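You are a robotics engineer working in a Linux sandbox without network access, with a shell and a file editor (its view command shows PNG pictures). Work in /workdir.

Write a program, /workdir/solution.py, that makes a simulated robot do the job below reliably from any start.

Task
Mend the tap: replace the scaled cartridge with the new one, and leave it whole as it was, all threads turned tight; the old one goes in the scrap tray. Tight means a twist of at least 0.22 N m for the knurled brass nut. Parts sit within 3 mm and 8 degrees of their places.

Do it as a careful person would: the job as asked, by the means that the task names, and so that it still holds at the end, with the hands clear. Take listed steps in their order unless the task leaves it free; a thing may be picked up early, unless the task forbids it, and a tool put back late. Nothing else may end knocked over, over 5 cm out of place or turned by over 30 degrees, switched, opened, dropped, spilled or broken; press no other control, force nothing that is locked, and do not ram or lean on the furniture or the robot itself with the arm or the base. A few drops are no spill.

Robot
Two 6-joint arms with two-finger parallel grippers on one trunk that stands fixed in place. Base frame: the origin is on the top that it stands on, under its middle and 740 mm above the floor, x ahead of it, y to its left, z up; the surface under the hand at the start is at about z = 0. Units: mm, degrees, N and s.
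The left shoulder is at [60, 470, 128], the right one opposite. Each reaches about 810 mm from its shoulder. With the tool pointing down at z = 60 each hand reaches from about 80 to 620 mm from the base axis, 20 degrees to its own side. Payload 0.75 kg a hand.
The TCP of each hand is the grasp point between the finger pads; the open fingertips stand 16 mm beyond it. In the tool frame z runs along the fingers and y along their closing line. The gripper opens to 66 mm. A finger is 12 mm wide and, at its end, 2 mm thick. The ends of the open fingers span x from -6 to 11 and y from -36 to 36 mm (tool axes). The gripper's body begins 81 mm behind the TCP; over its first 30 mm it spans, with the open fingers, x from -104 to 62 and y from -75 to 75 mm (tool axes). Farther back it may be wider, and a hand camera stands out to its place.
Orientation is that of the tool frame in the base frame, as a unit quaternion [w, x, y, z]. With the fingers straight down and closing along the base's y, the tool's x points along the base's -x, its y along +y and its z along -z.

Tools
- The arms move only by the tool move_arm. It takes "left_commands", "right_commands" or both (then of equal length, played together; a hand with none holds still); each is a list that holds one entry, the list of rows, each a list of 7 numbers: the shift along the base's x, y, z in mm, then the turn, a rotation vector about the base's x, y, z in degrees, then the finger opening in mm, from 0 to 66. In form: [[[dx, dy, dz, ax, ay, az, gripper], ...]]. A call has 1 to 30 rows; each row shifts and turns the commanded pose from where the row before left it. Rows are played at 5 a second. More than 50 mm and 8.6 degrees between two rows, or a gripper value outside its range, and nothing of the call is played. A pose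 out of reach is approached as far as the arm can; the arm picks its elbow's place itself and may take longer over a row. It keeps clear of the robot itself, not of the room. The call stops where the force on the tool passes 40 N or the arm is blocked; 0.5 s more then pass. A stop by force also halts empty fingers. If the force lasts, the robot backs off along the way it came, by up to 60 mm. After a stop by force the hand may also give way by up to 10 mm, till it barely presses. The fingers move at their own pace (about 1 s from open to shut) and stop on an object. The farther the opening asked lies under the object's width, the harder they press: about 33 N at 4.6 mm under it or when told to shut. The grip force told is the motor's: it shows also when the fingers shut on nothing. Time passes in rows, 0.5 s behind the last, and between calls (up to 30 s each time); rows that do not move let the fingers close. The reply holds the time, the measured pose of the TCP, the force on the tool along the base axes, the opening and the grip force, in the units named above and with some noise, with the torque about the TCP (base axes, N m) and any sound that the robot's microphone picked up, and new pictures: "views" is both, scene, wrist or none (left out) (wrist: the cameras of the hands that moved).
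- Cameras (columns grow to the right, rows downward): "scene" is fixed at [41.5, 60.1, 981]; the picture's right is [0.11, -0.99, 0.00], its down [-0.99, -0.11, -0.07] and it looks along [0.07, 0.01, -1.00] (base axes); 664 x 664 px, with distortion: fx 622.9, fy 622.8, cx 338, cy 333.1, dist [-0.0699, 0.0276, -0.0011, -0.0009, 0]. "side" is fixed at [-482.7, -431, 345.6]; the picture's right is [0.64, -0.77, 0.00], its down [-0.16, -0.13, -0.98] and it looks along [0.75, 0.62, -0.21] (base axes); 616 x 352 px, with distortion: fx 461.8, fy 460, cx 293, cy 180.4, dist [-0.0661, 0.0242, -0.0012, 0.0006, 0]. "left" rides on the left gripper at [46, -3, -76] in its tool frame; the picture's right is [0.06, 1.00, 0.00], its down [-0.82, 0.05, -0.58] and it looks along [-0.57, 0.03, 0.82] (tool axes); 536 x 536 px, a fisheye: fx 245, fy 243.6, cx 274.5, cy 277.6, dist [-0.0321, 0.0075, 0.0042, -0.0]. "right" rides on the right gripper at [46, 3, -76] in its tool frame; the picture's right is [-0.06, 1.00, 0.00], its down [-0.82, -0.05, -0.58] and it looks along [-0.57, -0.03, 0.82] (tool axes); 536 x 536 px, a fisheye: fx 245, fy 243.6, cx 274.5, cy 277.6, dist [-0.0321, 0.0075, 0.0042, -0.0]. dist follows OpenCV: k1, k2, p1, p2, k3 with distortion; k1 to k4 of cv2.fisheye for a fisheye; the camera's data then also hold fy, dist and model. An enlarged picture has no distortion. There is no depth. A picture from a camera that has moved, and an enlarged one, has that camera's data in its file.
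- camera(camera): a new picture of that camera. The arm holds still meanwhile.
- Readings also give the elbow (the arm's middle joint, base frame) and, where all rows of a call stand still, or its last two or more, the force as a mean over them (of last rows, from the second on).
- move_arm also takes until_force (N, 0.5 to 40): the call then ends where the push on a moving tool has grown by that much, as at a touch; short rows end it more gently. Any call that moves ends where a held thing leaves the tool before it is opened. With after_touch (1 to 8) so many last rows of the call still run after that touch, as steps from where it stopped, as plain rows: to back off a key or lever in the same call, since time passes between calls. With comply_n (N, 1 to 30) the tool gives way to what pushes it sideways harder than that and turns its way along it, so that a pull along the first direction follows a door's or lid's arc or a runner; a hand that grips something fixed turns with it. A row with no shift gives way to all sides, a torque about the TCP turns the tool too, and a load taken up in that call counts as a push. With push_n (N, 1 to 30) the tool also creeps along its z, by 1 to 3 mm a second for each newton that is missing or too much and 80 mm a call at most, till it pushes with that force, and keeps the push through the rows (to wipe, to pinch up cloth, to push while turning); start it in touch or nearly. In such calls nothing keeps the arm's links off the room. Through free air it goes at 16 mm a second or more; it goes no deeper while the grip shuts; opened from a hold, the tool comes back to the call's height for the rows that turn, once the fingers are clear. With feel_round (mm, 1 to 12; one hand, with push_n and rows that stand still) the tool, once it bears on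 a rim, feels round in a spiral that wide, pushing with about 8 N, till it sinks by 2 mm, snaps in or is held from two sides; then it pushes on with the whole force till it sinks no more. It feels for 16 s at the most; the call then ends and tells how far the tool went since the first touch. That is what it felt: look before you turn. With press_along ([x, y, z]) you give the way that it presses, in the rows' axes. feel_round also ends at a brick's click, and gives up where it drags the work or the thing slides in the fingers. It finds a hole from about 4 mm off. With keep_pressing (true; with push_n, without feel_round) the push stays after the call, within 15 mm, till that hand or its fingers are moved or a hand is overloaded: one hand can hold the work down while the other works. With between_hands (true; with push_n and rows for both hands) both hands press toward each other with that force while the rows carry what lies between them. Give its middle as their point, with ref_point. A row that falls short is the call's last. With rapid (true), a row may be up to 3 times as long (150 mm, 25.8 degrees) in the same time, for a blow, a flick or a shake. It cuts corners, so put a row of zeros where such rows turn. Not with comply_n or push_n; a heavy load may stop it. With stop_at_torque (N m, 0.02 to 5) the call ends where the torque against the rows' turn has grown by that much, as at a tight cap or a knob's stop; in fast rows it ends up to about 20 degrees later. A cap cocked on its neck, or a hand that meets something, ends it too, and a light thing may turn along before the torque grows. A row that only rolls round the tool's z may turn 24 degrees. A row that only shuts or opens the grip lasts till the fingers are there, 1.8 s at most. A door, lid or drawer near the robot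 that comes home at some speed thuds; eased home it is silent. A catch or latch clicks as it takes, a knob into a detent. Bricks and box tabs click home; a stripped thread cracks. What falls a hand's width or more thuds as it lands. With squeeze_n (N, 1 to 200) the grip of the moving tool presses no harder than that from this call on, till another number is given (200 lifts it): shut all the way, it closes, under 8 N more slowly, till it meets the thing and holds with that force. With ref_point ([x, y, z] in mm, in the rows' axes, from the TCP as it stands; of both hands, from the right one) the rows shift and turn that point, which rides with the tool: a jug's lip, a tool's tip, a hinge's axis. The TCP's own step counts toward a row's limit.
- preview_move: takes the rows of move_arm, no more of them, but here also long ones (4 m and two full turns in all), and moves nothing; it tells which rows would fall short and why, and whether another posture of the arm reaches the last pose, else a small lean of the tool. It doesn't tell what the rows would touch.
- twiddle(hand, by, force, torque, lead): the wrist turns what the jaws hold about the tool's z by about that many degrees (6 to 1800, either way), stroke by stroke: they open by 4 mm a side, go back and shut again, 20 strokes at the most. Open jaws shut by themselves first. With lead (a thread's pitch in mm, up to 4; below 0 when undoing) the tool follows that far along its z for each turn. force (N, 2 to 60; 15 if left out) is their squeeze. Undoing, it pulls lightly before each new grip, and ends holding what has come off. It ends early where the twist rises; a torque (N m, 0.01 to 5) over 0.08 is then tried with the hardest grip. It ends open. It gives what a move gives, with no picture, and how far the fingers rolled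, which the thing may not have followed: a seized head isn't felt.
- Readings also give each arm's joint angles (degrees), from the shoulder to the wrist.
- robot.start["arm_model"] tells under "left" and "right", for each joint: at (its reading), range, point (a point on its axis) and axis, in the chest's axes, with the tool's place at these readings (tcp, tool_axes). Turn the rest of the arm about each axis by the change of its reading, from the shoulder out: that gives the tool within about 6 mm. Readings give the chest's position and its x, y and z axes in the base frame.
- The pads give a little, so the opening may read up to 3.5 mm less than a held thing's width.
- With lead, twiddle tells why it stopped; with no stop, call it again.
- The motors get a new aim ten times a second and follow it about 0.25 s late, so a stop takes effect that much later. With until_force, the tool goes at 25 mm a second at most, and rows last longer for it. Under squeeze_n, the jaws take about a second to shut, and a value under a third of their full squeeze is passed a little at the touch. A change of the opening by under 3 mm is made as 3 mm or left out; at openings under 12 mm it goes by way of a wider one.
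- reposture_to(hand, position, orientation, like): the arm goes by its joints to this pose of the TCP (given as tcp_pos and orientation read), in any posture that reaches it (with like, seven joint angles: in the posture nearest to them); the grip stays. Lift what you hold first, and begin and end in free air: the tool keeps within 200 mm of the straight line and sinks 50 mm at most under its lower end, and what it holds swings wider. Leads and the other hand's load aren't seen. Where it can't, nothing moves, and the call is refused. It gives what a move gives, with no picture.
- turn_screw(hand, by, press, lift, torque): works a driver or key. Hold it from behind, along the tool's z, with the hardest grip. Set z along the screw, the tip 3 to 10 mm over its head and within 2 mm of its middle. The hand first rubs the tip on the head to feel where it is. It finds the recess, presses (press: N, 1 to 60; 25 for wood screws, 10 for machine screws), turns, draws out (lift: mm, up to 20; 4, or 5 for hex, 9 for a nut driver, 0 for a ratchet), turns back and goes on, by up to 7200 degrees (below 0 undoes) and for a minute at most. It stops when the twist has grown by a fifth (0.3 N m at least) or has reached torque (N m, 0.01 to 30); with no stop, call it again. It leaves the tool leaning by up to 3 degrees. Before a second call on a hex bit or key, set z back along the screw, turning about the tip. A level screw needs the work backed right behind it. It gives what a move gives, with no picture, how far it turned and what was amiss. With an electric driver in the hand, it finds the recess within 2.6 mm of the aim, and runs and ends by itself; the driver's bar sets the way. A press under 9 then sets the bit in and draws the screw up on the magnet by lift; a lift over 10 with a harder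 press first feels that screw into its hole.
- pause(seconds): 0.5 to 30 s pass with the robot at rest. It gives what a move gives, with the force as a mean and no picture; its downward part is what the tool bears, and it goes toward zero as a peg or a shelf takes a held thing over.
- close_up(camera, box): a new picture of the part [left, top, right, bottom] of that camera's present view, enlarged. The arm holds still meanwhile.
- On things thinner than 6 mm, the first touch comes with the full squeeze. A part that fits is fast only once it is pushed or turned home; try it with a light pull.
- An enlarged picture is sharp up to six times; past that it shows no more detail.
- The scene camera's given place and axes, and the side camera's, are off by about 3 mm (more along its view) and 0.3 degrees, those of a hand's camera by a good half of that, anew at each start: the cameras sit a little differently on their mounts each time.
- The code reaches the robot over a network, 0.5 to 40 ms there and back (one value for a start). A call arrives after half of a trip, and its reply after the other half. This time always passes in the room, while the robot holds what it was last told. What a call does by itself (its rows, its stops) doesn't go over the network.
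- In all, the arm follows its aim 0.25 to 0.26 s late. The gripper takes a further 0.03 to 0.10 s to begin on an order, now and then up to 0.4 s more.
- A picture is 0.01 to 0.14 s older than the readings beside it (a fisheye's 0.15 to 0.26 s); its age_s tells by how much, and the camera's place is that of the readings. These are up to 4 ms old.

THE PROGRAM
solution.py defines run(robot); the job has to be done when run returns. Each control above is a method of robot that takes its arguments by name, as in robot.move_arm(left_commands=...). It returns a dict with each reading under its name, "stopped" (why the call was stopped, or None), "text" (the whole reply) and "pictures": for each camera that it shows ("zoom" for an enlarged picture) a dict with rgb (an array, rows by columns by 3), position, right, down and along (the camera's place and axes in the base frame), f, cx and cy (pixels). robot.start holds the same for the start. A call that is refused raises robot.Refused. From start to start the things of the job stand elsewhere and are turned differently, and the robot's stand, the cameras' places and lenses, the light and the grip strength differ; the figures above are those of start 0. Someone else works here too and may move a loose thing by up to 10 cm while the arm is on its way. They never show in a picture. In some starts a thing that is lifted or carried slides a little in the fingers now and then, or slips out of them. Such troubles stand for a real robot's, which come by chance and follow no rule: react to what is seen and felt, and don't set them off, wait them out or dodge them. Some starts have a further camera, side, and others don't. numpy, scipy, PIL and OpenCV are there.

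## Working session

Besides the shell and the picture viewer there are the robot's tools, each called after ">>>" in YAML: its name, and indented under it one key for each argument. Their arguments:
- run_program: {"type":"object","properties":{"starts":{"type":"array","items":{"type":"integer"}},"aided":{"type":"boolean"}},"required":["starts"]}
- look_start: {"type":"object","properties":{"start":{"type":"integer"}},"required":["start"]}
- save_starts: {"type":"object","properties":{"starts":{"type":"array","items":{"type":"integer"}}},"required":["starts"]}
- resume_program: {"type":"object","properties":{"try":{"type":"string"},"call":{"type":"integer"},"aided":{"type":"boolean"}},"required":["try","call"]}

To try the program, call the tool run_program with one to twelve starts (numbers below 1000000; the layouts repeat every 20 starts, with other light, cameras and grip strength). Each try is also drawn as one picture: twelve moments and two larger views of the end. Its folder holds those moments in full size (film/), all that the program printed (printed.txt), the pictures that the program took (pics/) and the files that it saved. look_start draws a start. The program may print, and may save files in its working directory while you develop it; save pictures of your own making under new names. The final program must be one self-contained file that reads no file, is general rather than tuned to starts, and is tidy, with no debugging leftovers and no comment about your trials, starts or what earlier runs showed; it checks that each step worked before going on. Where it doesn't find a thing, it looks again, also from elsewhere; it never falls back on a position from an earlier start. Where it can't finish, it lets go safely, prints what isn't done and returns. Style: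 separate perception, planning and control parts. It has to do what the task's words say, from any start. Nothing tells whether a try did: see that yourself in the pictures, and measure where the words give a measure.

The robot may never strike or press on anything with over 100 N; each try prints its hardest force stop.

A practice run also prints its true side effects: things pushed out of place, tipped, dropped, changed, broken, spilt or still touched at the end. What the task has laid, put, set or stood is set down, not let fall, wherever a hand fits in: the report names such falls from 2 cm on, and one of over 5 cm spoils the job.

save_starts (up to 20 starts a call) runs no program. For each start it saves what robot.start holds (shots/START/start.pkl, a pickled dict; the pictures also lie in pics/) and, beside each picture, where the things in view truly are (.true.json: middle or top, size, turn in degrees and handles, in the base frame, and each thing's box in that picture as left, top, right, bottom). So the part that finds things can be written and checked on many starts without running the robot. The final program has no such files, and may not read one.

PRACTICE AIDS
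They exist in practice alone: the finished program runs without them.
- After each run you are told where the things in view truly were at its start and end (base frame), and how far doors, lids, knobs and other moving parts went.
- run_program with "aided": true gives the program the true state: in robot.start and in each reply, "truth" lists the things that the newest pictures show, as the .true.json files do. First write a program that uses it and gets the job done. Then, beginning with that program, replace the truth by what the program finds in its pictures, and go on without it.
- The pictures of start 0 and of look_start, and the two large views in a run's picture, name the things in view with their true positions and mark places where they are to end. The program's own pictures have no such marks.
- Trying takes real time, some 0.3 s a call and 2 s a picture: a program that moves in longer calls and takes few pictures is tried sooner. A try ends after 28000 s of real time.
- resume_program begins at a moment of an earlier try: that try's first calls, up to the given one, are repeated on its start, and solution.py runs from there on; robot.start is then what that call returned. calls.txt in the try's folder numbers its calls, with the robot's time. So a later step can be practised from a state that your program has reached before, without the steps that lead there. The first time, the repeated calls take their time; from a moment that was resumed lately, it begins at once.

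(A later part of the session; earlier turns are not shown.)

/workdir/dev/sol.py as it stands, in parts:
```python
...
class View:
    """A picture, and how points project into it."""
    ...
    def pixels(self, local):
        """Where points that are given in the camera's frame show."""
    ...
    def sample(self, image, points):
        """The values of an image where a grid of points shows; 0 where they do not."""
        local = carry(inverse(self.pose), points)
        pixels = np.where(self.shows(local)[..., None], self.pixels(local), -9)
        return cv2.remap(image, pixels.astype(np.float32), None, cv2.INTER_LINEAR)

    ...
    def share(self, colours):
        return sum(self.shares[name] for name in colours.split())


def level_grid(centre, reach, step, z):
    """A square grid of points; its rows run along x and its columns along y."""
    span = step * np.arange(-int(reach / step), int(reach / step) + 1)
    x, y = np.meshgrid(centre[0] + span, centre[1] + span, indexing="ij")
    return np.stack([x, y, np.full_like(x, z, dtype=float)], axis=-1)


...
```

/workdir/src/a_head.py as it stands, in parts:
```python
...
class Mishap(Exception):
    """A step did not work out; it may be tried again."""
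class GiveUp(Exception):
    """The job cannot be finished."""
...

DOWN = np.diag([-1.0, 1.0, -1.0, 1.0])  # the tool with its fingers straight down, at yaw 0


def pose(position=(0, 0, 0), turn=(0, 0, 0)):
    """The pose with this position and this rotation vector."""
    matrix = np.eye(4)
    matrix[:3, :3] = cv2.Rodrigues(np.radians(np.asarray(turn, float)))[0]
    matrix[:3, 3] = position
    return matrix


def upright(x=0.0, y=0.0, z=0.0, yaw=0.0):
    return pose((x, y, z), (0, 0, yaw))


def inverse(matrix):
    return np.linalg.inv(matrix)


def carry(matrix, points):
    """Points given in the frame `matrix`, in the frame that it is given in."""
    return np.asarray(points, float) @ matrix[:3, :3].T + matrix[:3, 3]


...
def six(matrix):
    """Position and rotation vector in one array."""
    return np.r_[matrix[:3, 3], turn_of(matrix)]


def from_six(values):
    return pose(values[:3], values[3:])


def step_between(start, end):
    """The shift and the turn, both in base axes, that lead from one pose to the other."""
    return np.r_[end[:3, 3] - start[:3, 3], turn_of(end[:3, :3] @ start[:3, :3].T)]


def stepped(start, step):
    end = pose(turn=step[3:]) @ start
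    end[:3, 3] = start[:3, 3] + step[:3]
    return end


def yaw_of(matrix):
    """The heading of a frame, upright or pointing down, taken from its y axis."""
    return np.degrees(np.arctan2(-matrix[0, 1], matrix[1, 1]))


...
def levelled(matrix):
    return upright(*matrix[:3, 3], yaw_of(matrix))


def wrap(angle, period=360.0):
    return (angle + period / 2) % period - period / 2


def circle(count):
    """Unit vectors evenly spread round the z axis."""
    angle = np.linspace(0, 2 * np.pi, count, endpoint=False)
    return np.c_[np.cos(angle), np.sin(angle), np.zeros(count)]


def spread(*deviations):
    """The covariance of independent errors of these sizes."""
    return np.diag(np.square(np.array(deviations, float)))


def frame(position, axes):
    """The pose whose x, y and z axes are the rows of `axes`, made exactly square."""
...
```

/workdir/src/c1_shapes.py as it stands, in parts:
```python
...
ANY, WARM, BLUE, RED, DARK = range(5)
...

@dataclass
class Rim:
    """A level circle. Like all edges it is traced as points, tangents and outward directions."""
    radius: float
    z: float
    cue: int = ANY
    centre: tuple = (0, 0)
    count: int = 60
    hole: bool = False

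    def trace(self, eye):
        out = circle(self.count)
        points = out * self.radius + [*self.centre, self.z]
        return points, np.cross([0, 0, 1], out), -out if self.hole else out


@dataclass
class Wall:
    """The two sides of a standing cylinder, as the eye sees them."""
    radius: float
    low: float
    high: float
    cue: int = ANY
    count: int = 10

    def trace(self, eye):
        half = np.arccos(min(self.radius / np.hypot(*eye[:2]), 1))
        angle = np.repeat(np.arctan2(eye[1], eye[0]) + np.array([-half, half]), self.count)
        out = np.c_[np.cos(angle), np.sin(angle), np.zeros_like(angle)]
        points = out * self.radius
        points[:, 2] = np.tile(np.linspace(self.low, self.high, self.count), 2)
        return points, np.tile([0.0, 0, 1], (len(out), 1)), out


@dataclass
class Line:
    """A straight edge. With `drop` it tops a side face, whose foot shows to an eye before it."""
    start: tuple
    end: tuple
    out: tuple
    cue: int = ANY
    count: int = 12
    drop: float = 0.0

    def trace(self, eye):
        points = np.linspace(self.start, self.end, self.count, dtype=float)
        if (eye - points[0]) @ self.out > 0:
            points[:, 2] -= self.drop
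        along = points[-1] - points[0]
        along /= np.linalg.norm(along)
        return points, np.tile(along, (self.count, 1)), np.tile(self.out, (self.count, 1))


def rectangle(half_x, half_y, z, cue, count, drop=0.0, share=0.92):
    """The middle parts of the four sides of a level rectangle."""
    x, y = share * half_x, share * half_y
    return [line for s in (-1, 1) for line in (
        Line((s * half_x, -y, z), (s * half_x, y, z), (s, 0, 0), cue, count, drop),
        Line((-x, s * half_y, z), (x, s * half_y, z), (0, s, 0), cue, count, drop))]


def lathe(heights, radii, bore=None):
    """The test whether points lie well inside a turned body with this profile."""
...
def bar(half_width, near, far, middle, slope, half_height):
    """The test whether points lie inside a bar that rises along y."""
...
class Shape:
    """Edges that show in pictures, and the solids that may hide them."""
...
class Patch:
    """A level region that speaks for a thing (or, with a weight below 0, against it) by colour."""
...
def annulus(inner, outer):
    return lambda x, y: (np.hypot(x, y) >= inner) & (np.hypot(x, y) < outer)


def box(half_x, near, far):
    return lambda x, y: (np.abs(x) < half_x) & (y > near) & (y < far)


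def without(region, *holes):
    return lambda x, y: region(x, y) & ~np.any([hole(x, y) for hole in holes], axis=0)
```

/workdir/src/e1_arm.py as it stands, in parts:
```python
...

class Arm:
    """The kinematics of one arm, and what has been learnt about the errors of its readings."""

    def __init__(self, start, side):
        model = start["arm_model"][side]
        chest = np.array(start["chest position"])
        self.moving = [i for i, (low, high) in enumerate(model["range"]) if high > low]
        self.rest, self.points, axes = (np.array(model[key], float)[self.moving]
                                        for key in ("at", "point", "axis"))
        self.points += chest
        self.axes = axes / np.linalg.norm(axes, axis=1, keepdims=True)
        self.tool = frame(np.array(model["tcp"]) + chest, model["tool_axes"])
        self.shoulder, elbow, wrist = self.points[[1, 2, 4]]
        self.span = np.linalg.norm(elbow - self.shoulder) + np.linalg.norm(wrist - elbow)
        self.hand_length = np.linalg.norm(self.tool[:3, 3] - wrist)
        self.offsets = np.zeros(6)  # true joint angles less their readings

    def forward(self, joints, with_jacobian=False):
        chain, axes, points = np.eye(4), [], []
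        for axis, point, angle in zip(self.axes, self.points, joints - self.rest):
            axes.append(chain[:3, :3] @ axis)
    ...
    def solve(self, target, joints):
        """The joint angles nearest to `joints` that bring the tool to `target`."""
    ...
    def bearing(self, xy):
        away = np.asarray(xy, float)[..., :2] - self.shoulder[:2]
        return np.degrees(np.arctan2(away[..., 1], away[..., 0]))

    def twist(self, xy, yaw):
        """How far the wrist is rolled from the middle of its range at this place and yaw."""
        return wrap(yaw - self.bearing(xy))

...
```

View /workdir/view/b.png

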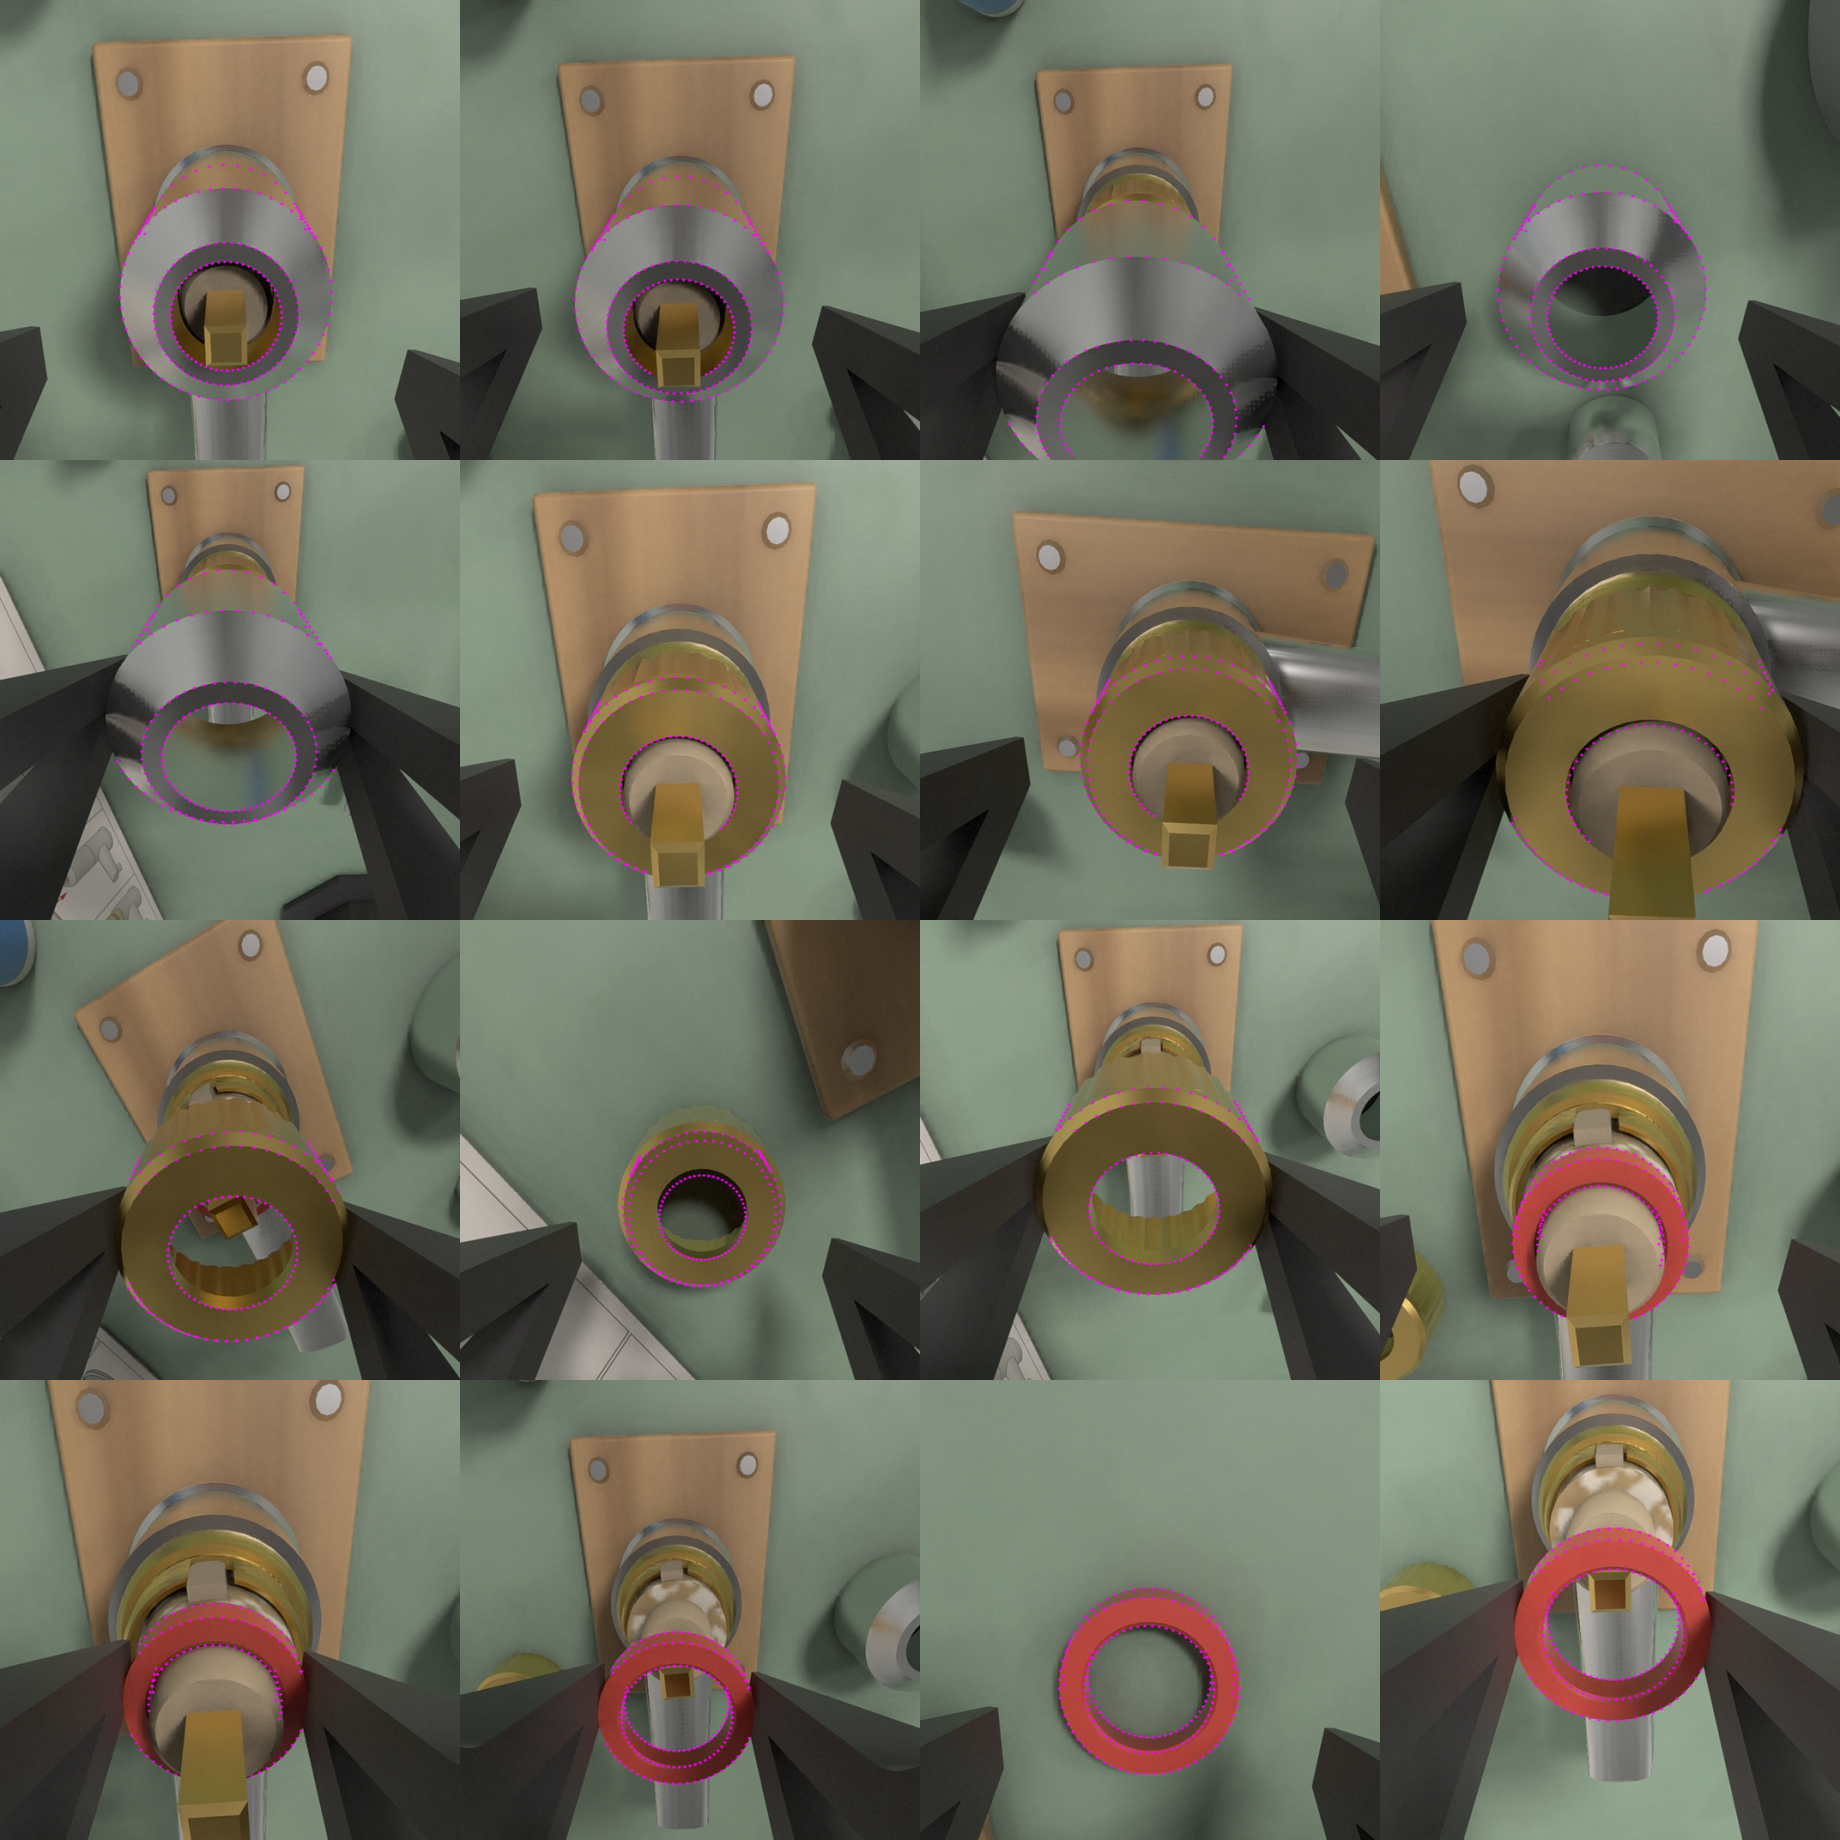

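```bash
cd /workdir; python - <<'E'
s=open('src/c1_shapes.py').read()
a=s.index('@dataclass\nclass Rim'); b=s.index('@dataclass\nclass Wall')
s=s[:a]+'''@dataclass
class Rim:
    """A level circle. Like all edges it is traced as points, tangents and outward directions.

    With `drop` it tops a wall of that height, whose foot is the outline where it faces the eye.
    """
    radius: float
    z: float
    cue: int = ANY
    drop: float = 0.0
    hole: bool = False
    centre: tuple = (0, 0)
    count: int = 60

    def trace(self, eye):
        radial = circle(self.count)
        points = radial * self.radius + [*self.centre, self.z]
        out = -radial if self.hole else radial
        points[((eye - points) * out).sum(axis=1) > 0, 2] -= self.drop
        return points, np.cross([0, 0, 1], radial), out


'''+s[b:]
s=s.replace('"""A straight edge. With `drop` it tops a side face, whose foot shows to an eye before it."""','"""A straight edge; `drop` is as for a rim."""')
s+='''@dataclass
class Block:
    """Room that a thing takes up: a rounded rectangle in plan, and its height."""
    top: float
    radius: float = 0.0
    half_width: float = 0.0
    near: float = 0.0
    far: float = 0.0

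    def distance(self, x, y):
        beyond = np.maximum(np.maximum(self.near - y, y - self.far), 0)
        return np.hypot(np.maximum(np.abs(x) - self.half_width, 0), beyond) - self.radius


@dataclass(eq=False)
class Thing:
    """A thing on the bench. Its frame stands upright in the middle of its underside."""
    name: str
    blocks: list
    extent: float = 0.0  # its patches lie within this distance of its middle
    patches: list = ()
    yaws: range = (0,)  # the headings that its patches tell apart


@dataclass(eq=False)
class Part(Thing):
    """A part of the tap. Turned as the tap is, it has its handle along +y or its lug along -y."""
    shape: Shape = None
    seat: float = 0.0  # height of its underside when it is in place
    proud: float = 0.0  # how far above that it rests until it is pressed or screwed home
    entry: float = 0.0  # how far above that it may first touch the tap on its way in
    grip: float = 0.0  # height of the TCP over its underside when it is held
    width: float = 0.0  # the opening of the fingers on it
    grip_yaws: tuple = ()  # how the tool may be turned against it; any way if there are none

    @property
    def height(self):
        return max(block.top for block in self.blocks)


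'''
open('src/c1_shapes.py','w').write(s)
s=open('src/a_head.py').read().replace('''at yaw 0
''','''at yaw 0
STILL = np.zeros(6)  # neither a shift nor a turn
'''); open('src/a_head.py','w').write(s)
E
cat > src/c2_things.py <<'E'
TRUNK = Thing("trunk", [Block(60, radius=50), Block(120, radius=38),
                        Block(800, radius=22, near=15, far=170)])
TRUNK_PLACE = upright(yaw=90)

LEAFLET = Thing(
    "leaflet", [Block(min(2 * (depth + 20), 265), half_width=210, near=depth, far=195)
                for depth in range(0, 140, 20)],
    extent=260, yaws=range(-150, -29, 3),
    patches=[Patch(15, "grey", 0.5, box(205, 0, 20)), Patch(70, "grey", 0.5, box(205, 25, 45)),
             Patch(0, "grey", -0.6, box(205, -30, -5)),
             Patch(40, "grey", -0.4, without(box(245, 5, 35), box(215, 0, 40)))])

TRAY = Thing(
    "scrap tray", [Block(30, half_width=75, near=-55, far=55)], extent=110, yaws=range(0, 180, 4),
    patches=[Patch(28, "red", 1, box(74, -54, 54)),
             Patch(25, "red", -1, without(box(88, -68, 68), box(77, -57, 57)))])

TAP = Thing(
    "tap", [Block(12, half_width=45, near=-60, far=60), Block(80, radius=29),
            Block(80, radius=17, far=110)],
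    extent=120, yaws=range(-180, 180, 6),
    patches=[Patch(8, "wood beige", 0.75, without(box(44, -59, 59), annulus(0, 30), box(17, 0, 60))),
             Patch(8, "wood beige", -0.6, without(box(58, -73, 73), box(47, -62, 62))),
             Patch(68, "grey", 0.25, box(9, 65, 115))])

TAP_BASE = Shape(
    rectangle(45, 60, 7.6, WARM, count=30, drop=7.2) + [Rim(29, 11.7)]
    + [Rim(3.5, 11.2, centre=(x, y), count=10) for x in (-33, 33) for y in (-48, 48)],
    [lathe([8, 58, 58.1, 80], [27, 27, 21, 21]), bar(17, 0, 125, 38, 0.2, 16)])

LEVER = Part(
    "lever", [Block(28, radius=20), Block(37, radius=11, far=74)], extent=86,
    yaws=range(-180, 180, 8),
    patches=[Patch(28, "grey", 0.6, annulus(0, 15)), Patch(32, "grey", 0.4, box(7, 20, 78)),
             Patch(28, "grey", -1, without(box(30, -30, 75), annulus(0, 21), box(15, 0, 80)))],
    shape=Shape([Rim(16, 27.8), Rim(20, 2, count=40)]
                + [Line((s * 10, 24, 22), (s * 9, 78, 31), (s, 0, 0), count=20) for s in (-1, 1)],
                [lathe([0, 22, 27.8], [20, 20, 16]), bar(9, 12, 84, 18, 0.17, 4)]),
    seat=117, proud=2, entry=17, grip=18, width=36.6, grip_yaws=(90, -90))

DOME = Part(
    "dome cover", [Block(58, radius=27)], extent=42,
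    patches=[Patch(53, "grey", 1, annulus(15, 25)), Patch(48, "grey", -1, annulus(31, 41))],
    shape=Shape([Rim(27.2, 47.9), Rim(17.6, 58), Rim(13.5, 58, hole=True),
                 Rim(27.1, 0.3, count=40), Wall(27.1, 5, 45)],
                [lathe([0, 47.9, 58], [27, 27, 17.6], [24, 24, 13.5])]),
    seat=58, proud=3, entry=46, grip=42, width=51.8)

NUT = Part(
    "nut", [Block(32, radius=23.5)], extent=42,
    patches=[Patch(32, "brass", 1, annulus(14, 22)), Patch(30, "brass", -0.5, annulus(0, 10)),
             Patch(30, "brass", -0.7, annulus(26, 36))],
    shape=Shape([Rim(21.9, 32), Rim(23.7, 29.9), Rim(12.9, 32, hole=True)],
                [lathe([0, 29.9, 32], [23.5, 23.5, 21.9], [19, 19, 12.9])]),
    seat=72, proud=4, entry=26, grip=27, width=45.4)

RING = Part(
    "ring", [Block(8, radius=17.5)], extent=36,
    patches=[Patch(7, "red", 1, annulus(13, 17)), Patch(7, "red", -0.5, annulus(0, 10)),
             Patch(7, "red", -0.5, annulus(21, 28))],
    shape=Shape([Rim(17.6, 8, RED, drop=8), Rim(12.8, 8, RED, drop=8, hole=True)],
                [lathe([0, 8], [17.6, 17.6], [12.8, 12.8])]),
    seat=90, entry=18, grip=18.5, width=33.7)


def cartridge(name, colours, cue):
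    stem = [Line((x, y, 62), (x, y, 83), (x, y, 0), count=8) for x in (-5, 5) for y in (-5, 5)]
    return Part(
        name, [Block(60, radius=18), Block(86, radius=7)], extent=42,
        patches=[Patch(42, colours, 0.4, annulus(9, 17)), Patch(14, colours, 0.4, annulus(9, 17)),
                 Patch(60, colours, 0.2, annulus(7, 12)), Patch(30, colours, -0.7, annulus(24, 36))],
        shape=Shape([Rim(17.5, 42, cue, drop=33), Rim(17.5, 0.5, count=40), Rim(12, 59),
                     Wall(17.5, 11, 40, cue), *stem, *rectangle(5, 5, 85, ANY, count=5, share=0.7)],
                    [lathe([0, 42, 42.1, 60], [17.5, 17.5, 12, 12]),
                     lambda p: (np.abs(p - [0, 0, 72]) < [4.6, 4.6, 13]).all(axis=-1)]),
        seat=48, entry=32, grip=81, width=8, grip_yaws=(0, 90, 180, -90))


OLD_CARTRIDGE = cartridge("scaled cartridge", "beige wood grey", ANY)
NEW_CARTRIDGE = cartridge("new cartridge", "blue", BLUE)
COVERS = (LEVER, DOME, NUT, RING)  # what lies over the cartridge, from the outside in


def tap_shape(whole):
    """The tap's fixed edges, with those of the lever and the dome or of the collar under them."""
    crown = [Rim(27.2, 105.9), Rim(16, 144.8)] if whole else [Rim(27, 58)]
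    return Shape(TAP_BASE.edges + crown, TAP_BASE.solids)


OPEN, SHUT = 66.0, 0.0

# The outline of the open fingers as a hand's camera sees it, in the tool frame.
FINGERS = Shape([line for s in (-1, 1) for line in (
    Line((9.1, s * 35.46, 14), (11.94, s * 41.47, 0), (1, 0, 1), DARK, count=16),
    Line((-2.5, s * 33, 15.4), (5, s * 33, 16.2), (0, -s, 0), DARK),
    Line((-1.7, s * 33, 13), (-6.1, s * 33, -12), (0, -s, 0), DARK, count=16))])


def finger_wedges(opening):
    """For each finger: three edges that enclose it in the picture, and a point between them."""
    edges = np.array([[(13.5, 8, 0), (10, 0, 16)], [(9, -0.7, 17), (-4, -0.7, 17)],
                      [(-4, -0.7, 13), (-7, -0.7, -12)]])
    return [((edges + [0, opening / 2, 0]) * [1, s, 1], np.array([3, s * (opening / 2 + 4), 5]))
            for s in (-1, 1)]


def gripper_underside(opening):
    """Points of the gripper, in the tool frame, that have to stay over whatever is below."""
    fingers = [(x, s * (opening / 2 + y), 16 - rise) for rise in (0, 25, 50) for s in (-1, 1)
               for x in (-5 - 0.25 * rise, 9 + 0.2 * rise) for y in (0, 3 + 0.45 * rise)]
    body = [(x, y, -74) for x in np.linspace(-104, 64, 10) for y in np.linspace(-75, 75, 9)
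            if abs(x) < 50 or abs(y) < 40]
    return np.array(fingers + body)


E
cat > src/d2_lug.py <<'E'
def find_lug(view, placed):
    """The cartridge's heading from its white lug, and how clearly that shows (0 to 1)."""
    out = circle(120)
    facing = out @ (inverse(placed) @ view.pose)[:3, 3] > -5
    profile = np.array([(18.2, 32), (19.2, 32), (20, 32), (20.3, 29), (20.3, 26)])
    points = out[:, None] * profile[:, :1] + profile[:, 1:] * [0, 0, 1]
    white = view.sample(view.share("grey"), carry(placed, points)).mean(axis=1) * facing

    def around(steps):
        return np.mean([np.roll(white, step) for step in steps], axis=0)

    score = around(range(-2, 3)) - around((-7, -6, -5, 5, 6, 7))
    return wrap(yaw_of(placed) + 3 * score.argmax() + 90), score.max()


E
python - <<'E'
s=open('/workdir/src/e1_arm.py').read()
s=s.replace('''        self.offsets = np.zeros(6)  # true joint angles less their readings
''','''        self.offsets = np.zeros(6)  # true joint angles less their readings
        self.given_mount = inverse(read_tool(start, side)) @ View(start["pictures"][side]).pose
        self.mount = self.finger_mount = self.given_mount  # the camera in the tool frame
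        self.sightings = []  # joint readings, the tap in the camera's frame, and its weights
''')
s=s.replace('''class Arm:''','''def read_tool(reply, side):
    tool = pose(reply[f"{side}_tcp_pos"])
    tool[:3, :3] = Rotation.from_quat(np.roll(reply[f"{side}_orientation"], -1)).as_matrix()
    return tool


class Arm:''')
s+='''XX'''
s=s.replace('\n\nXX','''
    def calibrate(self, view, seen, tap, deviations):
        """Add a sighting of the tap, and fit the joints' offsets and the camera's mount to all.

        `tap` is where the tap is thought to be, to within `deviations` of x, y and yaw. The
        place that fits best is returned.
        """
        joints = view.joints
        error = np.linalg.inv(seen.information + 1e-6 * np.eye(6)) + spread(*[0.3] * 3, *[0.1] * 3)
        weights = np.linalg.inv(np.linalg.cholesky(error))
        self.sightings.append((joints, inverse(seen.pose) @ view.pose, weights))
        scale = np.r_[[2.5] * 6, 0.5, 0.4, 0.5, 0.2, 0.2, 0.2, deviations]

        def unpack(values):
            offsets, mount, (x, y, yaw) = np.split(values * scale, [6, 12])
            return offsets, self.finger_mount @ from_six(mount), tap @ upright(x, y, 0, yaw)

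        def misses(values):
            offsets, mount, place = unpack(values)
            return np.concatenate([values] + [
                weight @ six(into_tap @ inverse(self.forward(read + offsets) @ mount) @ place)
                for read, into_tap, weight in self.sightings])

        self.offsets, self.mount, place = unpack(least_squares(misses, np.zeros(15)).x)
        return place


''')
open('/workdir/src/e1_arm.py','w').write(s)
E
cat > src/e2_bench.py <<'E'
# ======================================================================================
# Planning: the bench
# ======================================================================================

MARGINS = (22, 14, 8, 3)  # room to keep at the sides: the first of these that can be had
HEADROOM = 16
STEM_TOP = 134
TAP_CEILING, TABLE_CEILING = 190, 150  # a hand works at a place if it can rise so high there


def underside(part, held):
    """Points under a part, in the frame of the tool that holds it at the pose `held`."""
    points = [circle(8) * block.radius + [0, y, 0] for block in part.blocks
              for y in np.arange(block.near, block.far + 1, 18)]
    return carry(held, np.vstack([*points, np.zeros(3)]))


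def grasp(part, turn=0.0):
    """The pose of a part in the tool frame, for a tool that is turned so against the part."""
    return inverse(upright(z=part.grip, yaw=turn) @ DOWN)


class Bench:
    """Where the things are, and where there is room between them."""

    def __init__(self):
        self.places = {TRUNK: TRUNK_PLACE}
        self.fitted = set()  # the parts that are on the tap
        self.scene = None

    def seat(self, part, rise=0.0):
        return self.places[TAP] @ upright(z=part.seat + rise)

    def heights(self, xy, margin, ignore=()):
        """How high things stand within `margin` of these points."""
        heights = np.zeros(xy.shape[:-1])
        for thing, place in self.places.items():
            if thing not in ignore:
                x, y = np.moveaxis((xy - place[:2, 3]) @ levelled(place)[:2, :2], -1, 0)
                for block in thing.blocks:
                    top = place[2, 3] + block.top
                    heights = np.maximum(heights, top * (block.distance(x, y) < margin))
        return heights

    def floor(self, xy, yaw, points, margin, ignore=()):
        """The lowest height of the TCP at which these points of the tool are over everything."""
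        heading = np.exp(1j * np.radians(yaw))[..., None] * (-points[:, 0] + 1j * points[:, 1])
        plan = np.asarray(xy)[..., None, :2] + np.stack([heading.real, heading.imag], axis=-1)
        return (self.heights(plan, margin, ignore) + points[:, 2]).max(axis=-1)

    def room(self, xy, z, yaws, ignore):
        """For each yaw, the widest of the margins that the open gripper has with its TCP here."""
        points, yaws = gripper_underside(OPEN), np.asarray(yaws, float)
        return np.max([margin * (self.floor(xy, yaws, points, margin, ignore) <= z)
                       for margin in MARGINS], axis=0)

    def merit(self, arm, xy, z, yaws, ignore, twist=0.0):
        """How good each yaw is for work at this place: room first, then a wrist near `twist`."""
        twists = arm.twist(xy, np.asarray(yaws, float))
        merit = 10 * self.room(xy, z, yaws, ignore) - 0.3 * np.abs(twists - twist)
        return np.where(np.abs(twists) < 155, merit, -np.inf)

    def best_yaw(self, arm, xy, z, ignore=(), yaws=range(-180, 180, 10), twist=0.0):
        return float(yaws[self.merit(arm, xy, z, yaws, ignore, twist).argmax()])

    def merit_at_tap(self, arm, part, yaws, twist=0.0):
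        return self.merit(arm, self.places[TAP][:2, 3], part.seat + part.grip, yaws,
                          {TAP, part} | self.fitted, twist)

    def stroke(self, arm):
        """The yaws, in rising order, between which the wrist is to turn the nut."""
        middle = arm.bearing(self.places[TAP][:2, 3])
        options = [(middle + shift - half, middle + shift + half)
                   for half in (90, 60, 40) for shift in range(-60, 61, 15)]
        return max(options, key=lambda ends: 0.6 * (ends[1] - ends[0])
                   + self.merit_at_tap(arm, NUT, np.linspace(*ends, 13)).min())

    def free_spot(self, arms, part, near, helper=None):
        """A place near `near` where the part can stand and all these arms can take it.

        Places that the `helper` arm reaches as well are left for handing things over.
        """
        spots = level_grid((200, 0), 420, 15, 0).reshape(-1, 3)[:, :2]
        usable = spots[:, 0] > 30
        for arm in arms:
            usable &= arm.ceiling(spots) > TABLE_CEILING + 5
            usable &= np.linalg.norm(spots - arm.shoulder[:2], axis=1) > 270
        spots = spots[usable]
        gap = np.max([gap * (self.heights(spots, gap, {part}) == 0) for gap in range(0, 90, 5)], 0)
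        around = spots[:, None] + np.vstack([circle(12) * 20, circle(12) * 45])[:, :2]
        bare = self.scene.sample(self.scene.share("table"), np.dstack([around, 0 * around[..., 0]]))
        cost = np.linalg.norm(spots - near[:2], axis=1) - 3 * gap - 150 * bare.mean(axis=1)
        if helper:
            cost += 100 * (helper.ceiling(spots) > 0)
        cost[gap < 35] = np.inf
        for margin in MARGINS:
            for index in np.argsort(cost)[:min(60, np.isfinite(cost).sum())]:
                if all(self.room(spots[index], part.grip, range(0, 360, 45), {part}).min() >= margin
                       for _ in arms[:1]):
                    return spots[index]
        raise GiveUp(f"there is no free place for the {part.name}")

    def route(self, arm, start, goal, points, least=0.0):
        """Poses, a row apart, that take the downward tool from start to goal over everything.

        `points` are those of the tool and its load; the way across is at least `least` high.
        """
        ends = np.array([start[:2, 3], goal[:2, 3]])
        first, last = (arm.bearing(end[:2, 3]) + arm.twist(end[:2, 3], yaw_of(end))
                       for end in (start, goal))
        vias = level_grid(ends.mean(axis=0), 240, 40, 0).reshape(-1, 3)[:, :2]
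        vias = vias[np.isfinite(arm.ceiling(vias))]
        vias = vias[np.argsort(np.linalg.norm(vias[:, None] - ends, axis=2).sum(axis=1))][:70]
        corners = [(*ends.mean(axis=0), (first + last) / 2)]
        corners += [(*via, yaw) for via in vias for yaw in (first, last)]
        for margin in MARGINS:
            for corner in corners:
                plan = in_rows([(*ends[0], first), corner, (*ends[1], last)], (12, 12, 6))
                floor = self.floor(plan[:, :2], plan[:, 2], points, margin) + HEADROOM
                ceiling = arm.ceiling(plan[:, :2]) + 12
                if np.all(floor <= np.maximum(ceiling, min(start[2, 3], goal[2, 3]))):
                    z = arch(np.maximum(floor, least), start[2, 3], goal[2, 3])
                    z = np.minimum(z, np.maximum(ceiling, floor))
                    way = np.vstack([(*ends[0], first, start[2, 3]), np.c_[plan, z],
                                     (*ends[1], last, goal[2, 3])])
                    return [upright(x, y, z, yaw) @ DOWN
                            for x, y, yaw, z in in_rows(way, (26, 26, 7.5, 22))[1:]]
        raise Mishap("there is no way to that place")


def in_rows(corners, limits):
    """Evenly spaced points along a line with corners, no step longer than the limits."""
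    corners = np.array(corners, float)
    run = np.r_[0, np.cumsum(np.linalg.norm(np.diff(corners, axis=0) / limits, axis=1) + 1e-9)]
    marks = np.linspace(0, run[-1], int(run[-1]) + 2)
    return np.stack([np.interp(marks, run, column) for column in corners.T], axis=1)


def arch(floor, first, last):
    """The lowest heights over `floor`, from `first` to `last`, that rise once and sink once."""
    padded = np.r_[floor[0], floor, floor[-1]]
    floor = np.max([padded[:-2], floor, padded[2:], np.full_like(floor, min(first, last))], axis=0)
    return np.minimum(np.maximum.accumulate(floor), np.maximum.accumulate(floor[::-1])[::-1])


E
cat > src/f1_hand.py <<'E'
# ======================================================================================
# Control
# ======================================================================================

DEAD_BAND = np.array([0.24, 0.5, 0.34, 0.2, 0.2, 0.2])  # how far each joint trails its command


class Hand:
    """Moves one hand and takes its pictures. Poses are true ones, as far as they are known."""

    def __init__(self, robot, side):
        self.robot, self.side = robot, side
        self.arm = Arm(robot.start, side)
        self.lens = View(robot.start["pictures"][side])
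        self.table_colour = None
        self.slack = np.zeros(6)  # by how much the command leads each joint
        self.width = OPEN  # the opening that is asked for
        self.load, self.held = None, None  # the part in the fingers and its pose in the tool frame
        self.note(robot.start)

    def note(self, reply):
        tool = read_tool(reply, self.side)
        angles = np.array(reply[f"{self.side}_joint angles"])[self.arm.moving]
        self.joints = self.arm.solve(tool, angles)
        self.pose = self.arm.forward(self.joints + self.arm.offsets)
        self.opening = reply[f"{self.side}_opening"]
        self.torque = reply[f"{self.side}_wrist_torque"] @ tool[:3, 2]
        self.roll_axis = tool[:3, 2]
        self.reply = reply

    @property
    def underside(self):
        points = gripper_underside(self.opening)
        return np.vstack([points, underside(self.load, self.held)]) if self.load else points

    # Pictures

    def look(self, point=None, half=125):
        """A picture from this hand: the whole view, or the part of it round a point enlarged."""
        if point is None:
            picture = self.robot.camera(camera=self.side)["pictures"][self.side]
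        else:
            middle = self.lens.pixels(carry(inverse(self.pose @ self.arm.mount), point))
            corner = np.clip(middle - half, 0, self.lens.size - 2 * half - 1).astype(int)
            frame_box = [*corner.tolist(), *(corner + 2 * half).tolist()]
            picture = self.robot.close_up(camera=self.side, box=frame_box)["pictures"]["zoom"]
        view = View(picture)
        view.joints = self.arm.solve(view.pose @ inverse(self.arm.given_mount), self.joints)
        view.table_colour = self.table_colour
        self.joints = view.joints
        self.place(view)
        for edges, within in finger_wedges(self.opening):
            edges, within = (carry(inverse(self.arm.mount), points) for points in (edges, within))
            normals = np.cross(edges[:, 0], edges[:, 1])
            view.blind.append(normals * np.sign(normals @ within)[:, None])
        return view

    def place(self, view):
        """Give the hand and its latest view the poses that the present calibration tells."""
        self.pose = self.arm.forward(view.joints + self.arm.offsets)
        view.pose = self.pose @ self.arm.mount

    # Moves by position

    def play(self, steps, may_stop=False, **options):
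        """Play steps of shift and turn, as rows."""
        rows = []
        for step in steps:
            pieces = int(max(np.linalg.norm(step[:3]) / 48, np.linalg.norm(step[3:]) / 8.4)) + 1
            rows += [[*map(float, step / pieces), self.width]] * pieces
        for first in range(0, len(rows), 30):
            commands = {f"{self.side}_commands": [rows[first:first + 30]]}
            self.note(self.robot.move_arm(**commands, **options))
            if self.reply["stopped"]:
                if may_stop:
                    return
                raise Mishap(f"the {self.side} arm stopped: {self.reply['stopped']}")

    def follow(self, poses, take_up=5.0, **options):
        """Go through these poses, leading each joint by the play that it has to take up."""
        arm, joints, steps = self.arm, self.joints, []
        command = arm.forward(joints + self.slack)
        for target in poses:
            ahead = arm.solve(target, joints + arm.offsets) - arm.offsets
            self.slack = np.clip(self.slack + take_up * (ahead - joints), -DEAD_BAND, DEAD_BAND)
            following = arm.forward(ahead + self.slack)
            steps.append(step_between(command, following))
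            joints, command = ahead, following
        self.play(steps + [STILL], **options)

    def glide(self, target, pace=15.0, **options):
        """Go straight to a pose near by, at most `pace` mm to a row."""
        start = self.pose
        step = step_between(start, target)
        rows = int(max(np.linalg.norm(step[:3]) / pace, np.linalg.norm(step[3:]) / 7)) + 1
        self.follow([stepped(start, step * (row + 1) / rows) for row in range(rows)], **options)

    def rise(self, height, **options):
        self.glide(upright(z=height) @ self.pose, **options)

    def settle(self, target, within=1.0, lever=0.0, upright_within=None):
        """Correct the pose until the point `lever` beyond the TCP is this near to its aim."""
        tip = upright(z=lever)
        for attempt in range(10):
            miss = step_between(self.pose @ tip, target @ tip)
            ease = 1 + 0.06 * attempt
            turned = np.linalg.norm(miss[3:]) > 0.7 * ease
            if (not turned and np.linalg.norm(miss[:2]) < within * ease
                    and abs(miss[2]) < (upright_within or 2 * within) * ease):
                return
            miss[3:] *= turned
            large = np.linalg.norm(miss[:3]) > 3
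            aim = stepped(self.pose @ tip, miss * (1 if large else 0.75)) @ inverse(tip)
            self.glide(aim, take_up=2.0 if large else 0.6)

    def set_fingers(self, width):
        self.width = float(min(width, OPEN))
        self.play([STILL] * 2)

    # Moves by feel

    def press(self, force, rows=5):
        """Creep along the fingers until they push with this force; tell whether it snapped."""
        self.play([STILL] * rows, push_n=force)
        return "snap" in str(self.reply.get("heard"))

    def touch_down(self):
        """Lower the hand gently until it comes no farther."""
        for _ in range(5):
            height = self.pose[2, 3]
            self.press(2, rows=4)
            if height - self.pose[2, 3] < 5:
                return
        raise Mishap("nothing is felt under the hand")

    def stir(self, radius=3.5, swing=0.0):
        """Push lightly while going round in a spiral, and swinging about the fingers' axis."""
        row = np.arange(30)
        reach = np.minimum(radius * row / 20, radius) * (row < 29)
        path = np.zeros((30, 6))
        path[:, 0], path[:, 1] = reach * np.cos(row * np.pi / 4), reach * np.sin(row * np.pi / 4)
        path[:, 3:] = np.outer(swing * row / 29 * np.sin(row * 2 * np.pi / 14.5), self.roll_axis)
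        self.play(np.diff(path, axis=0), push_n=2)

    def roll(self, angle, pace=22.0, **options):
        """Turn clockwise, as seen from the wrist, about the fingers' axis; tell how far it went."""
        before = self.joints[5]
        rows = int(abs(angle) / pace) + 1
        row = [0.0, 0.0, 0.0, *map(float, self.roll_axis * angle / rows), self.width]
        self.note(self.robot.move_arm(**{f"{self.side}_commands": [[row] * rows]}, **options))
        return abs(self.joints[5] - before)


E
```

```text
(no output)
```

```bash
cd /workdir; for r in 014 015 016; do echo "== $r"; sed -n '/^def run/,$p' runs/${r}_start4/solution.py; done; cut -c1-150 runs/016_start4/printed.txt | head -60
```

```text
== 014
def run(robot):
    L,R=resume(robot); x,y=221,50
    sk=('leaflet','tray','chrome')
    L.rows([[0,0,0,0,0,0,0]]*3,push_n=8,feel_round=6); L.st('feel'); print(L.r['text'])
    L.truth(skip=sk)
    L.rows([[0,0,0,0,0,0,0]]*3,push_n=8,feel_round=4); L.st('feel'); print(L.r['text'])
    L.truth(skip=sk)
    L.zoom('side',[x,y,95],40,'nut down')
== 015
def run(robot):
    L,R=resume(robot); x,y=221,50
    L.shift([0,0,8]); t=pr(robot,'nut'); off=np.array(t['centre'])[:2]-L.true[:2,3]; print(off)
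    L.go([x-off[0],y-off[1],128],85); pr(robot,'nut')
    L.shift([0,0,-30],n=12,until_force=6); L.st('down'); pr(robot,'nut')
    for i in range(2):
        circle(L,3,push_n=3); pr(robot,'nut')
    for i in range(5):
        L.shift([0,0,0],[0,0,-30],n=2,push_n=4); L.st('turn'); pr(robot,'nut')
    L.grip(56); L.st('open'); pr(robot,'nut')
    for s in range(9):
        L.go([x,y,102],90,n=3); L.grip(0)
        L.shift([0,0,-.5],[0,0,-180],n=12,stop_at_torque=0.3); L.st('turn'); pr(robot,'nut')
        stop=L.r['stopped']
        L.grip(56)
        if stop: break
        L.shift([0,0,0],[0,0,180],n=8)
== 016
def run(robot):
    L,R=resume(robot); x,y=221,50
    ax=L.T[:3,2]
    for i in range(45):
        L.shift([0,0,0],ax*3,n=1,still=2); 
        t=get(robot,'nut') if i%3==0 else None
        M=L.true; print(i*3+3,round(np.degrees(np.arctan2(-M[1,0],-M[0,0])),1),L.r['left_wrist_torque'],t and t['yaw'],L.r['stopped'],[l for l in L.r['text'].split('\n') if 'heard' in l])
3 87.6 [0.07, -0.28, 0.07] -91.0 None []
6 84.8 [0.1, -0.41, 0.06] None None []
9 81.8 [0.11, -0.37, 0.06] None None []
12 78.8 [0.07, -0.25, 0.07] -100.0 None []
15 75.7 [0.09, -0.25, 0.07] None None []
18 73.0 [-0.01, -0.39, 0.09] None None []
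21 69.9 [0.08, -0.33, 0.1] -109.0 None []
24 66.9 [-0.06, -0.27, 0.09] None None []
27 63.8 [0.05, -0.29, 0.06] None None []
30 61.0 [0.15, 0.12, 0.04] -118.0 None []
33 57.9 [0.03, -0.07, 0.12] None None []
36 54.7 [-0.28, -0.38, 0.15] None None []
39 52.3 [0.23, 0.09, 0.18] -126.0 None []
42 49.6 [0.23, 0.11, 0.26] None None []
45 46.3 [-0.21, -0.23, 0.32] None None []
48 43.7 [0.06, -0.09, 0.38] -135.0 None []
51 41.1 [-0.06, -0.03, 0.54] None None []
54 38.2 [-0.07, -0.04, 0.66] None None []
57 35.6 [-0.12, 0.01, 0.67] -141.0 None []
60 32.2 [-0.32, -0.09, 0.62] None None []
63 29.5 [-0.37, -0.17, 0.7] None None []
66 26.2 [-0.46, -0.16, 0.64] -142.0 None []
69 22.2 [-0.34, -0.08, 0.21] None None []
72 19.1 [-0.31, -0.09, 0.26] None None []
75 16.1 [-0.36, -0.07, 0.36] -142.0 None []
78 13.5 [-0.45, 0.0, 0.54] None None []
81 10.4 [-0.39, -0.04, 0.52] None None []
84 7.2 [-0.32, 0.03, 0.6] -142.0 None []
87 5.1 [-0.3, -0.07, 0.88] None None []
90 2.3 [-0.24, -0.01, 0.99] None None []
93 -3.3 [-0.21, 0.07, -0.03] -147.0 None []
96 -5.9 [-0.17, 0.02, 0.13] None None []
99 -8.6 [-0.26, 0.1, 0.3] None None []
102 -11.2 [-0.35, 0.07, 0.56] -147.0 None []
105 -14.3 [-0.11, -0.05, 0.48] None None []
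108 -17.8 [-0.18, 0.06, 0.24] None None []
111 -20.3 [-0.26, 0.06, 0.4] -147.0 None []
114 -23.3 [-0.05, 0.01, 0.49] None None []
117 -26.4 [-0.31, 0.1, 0.51] None None []
120 -29.3 [-0.12, 0.05, 0.53] -147.0 None []
123 -32.4 [-0.17, -0.02, 0.52] None None []
126 -34.1 [-0.27, 0.01, 0.92] None None []
129 -38.1 [-0.28, -0.12, 0.63] -147.0 None []
132 -40.6 [-0.13, -0.1, 0.75] None None []
135 -43.4 [-0.25, -0.1, 0.74] None None []
```

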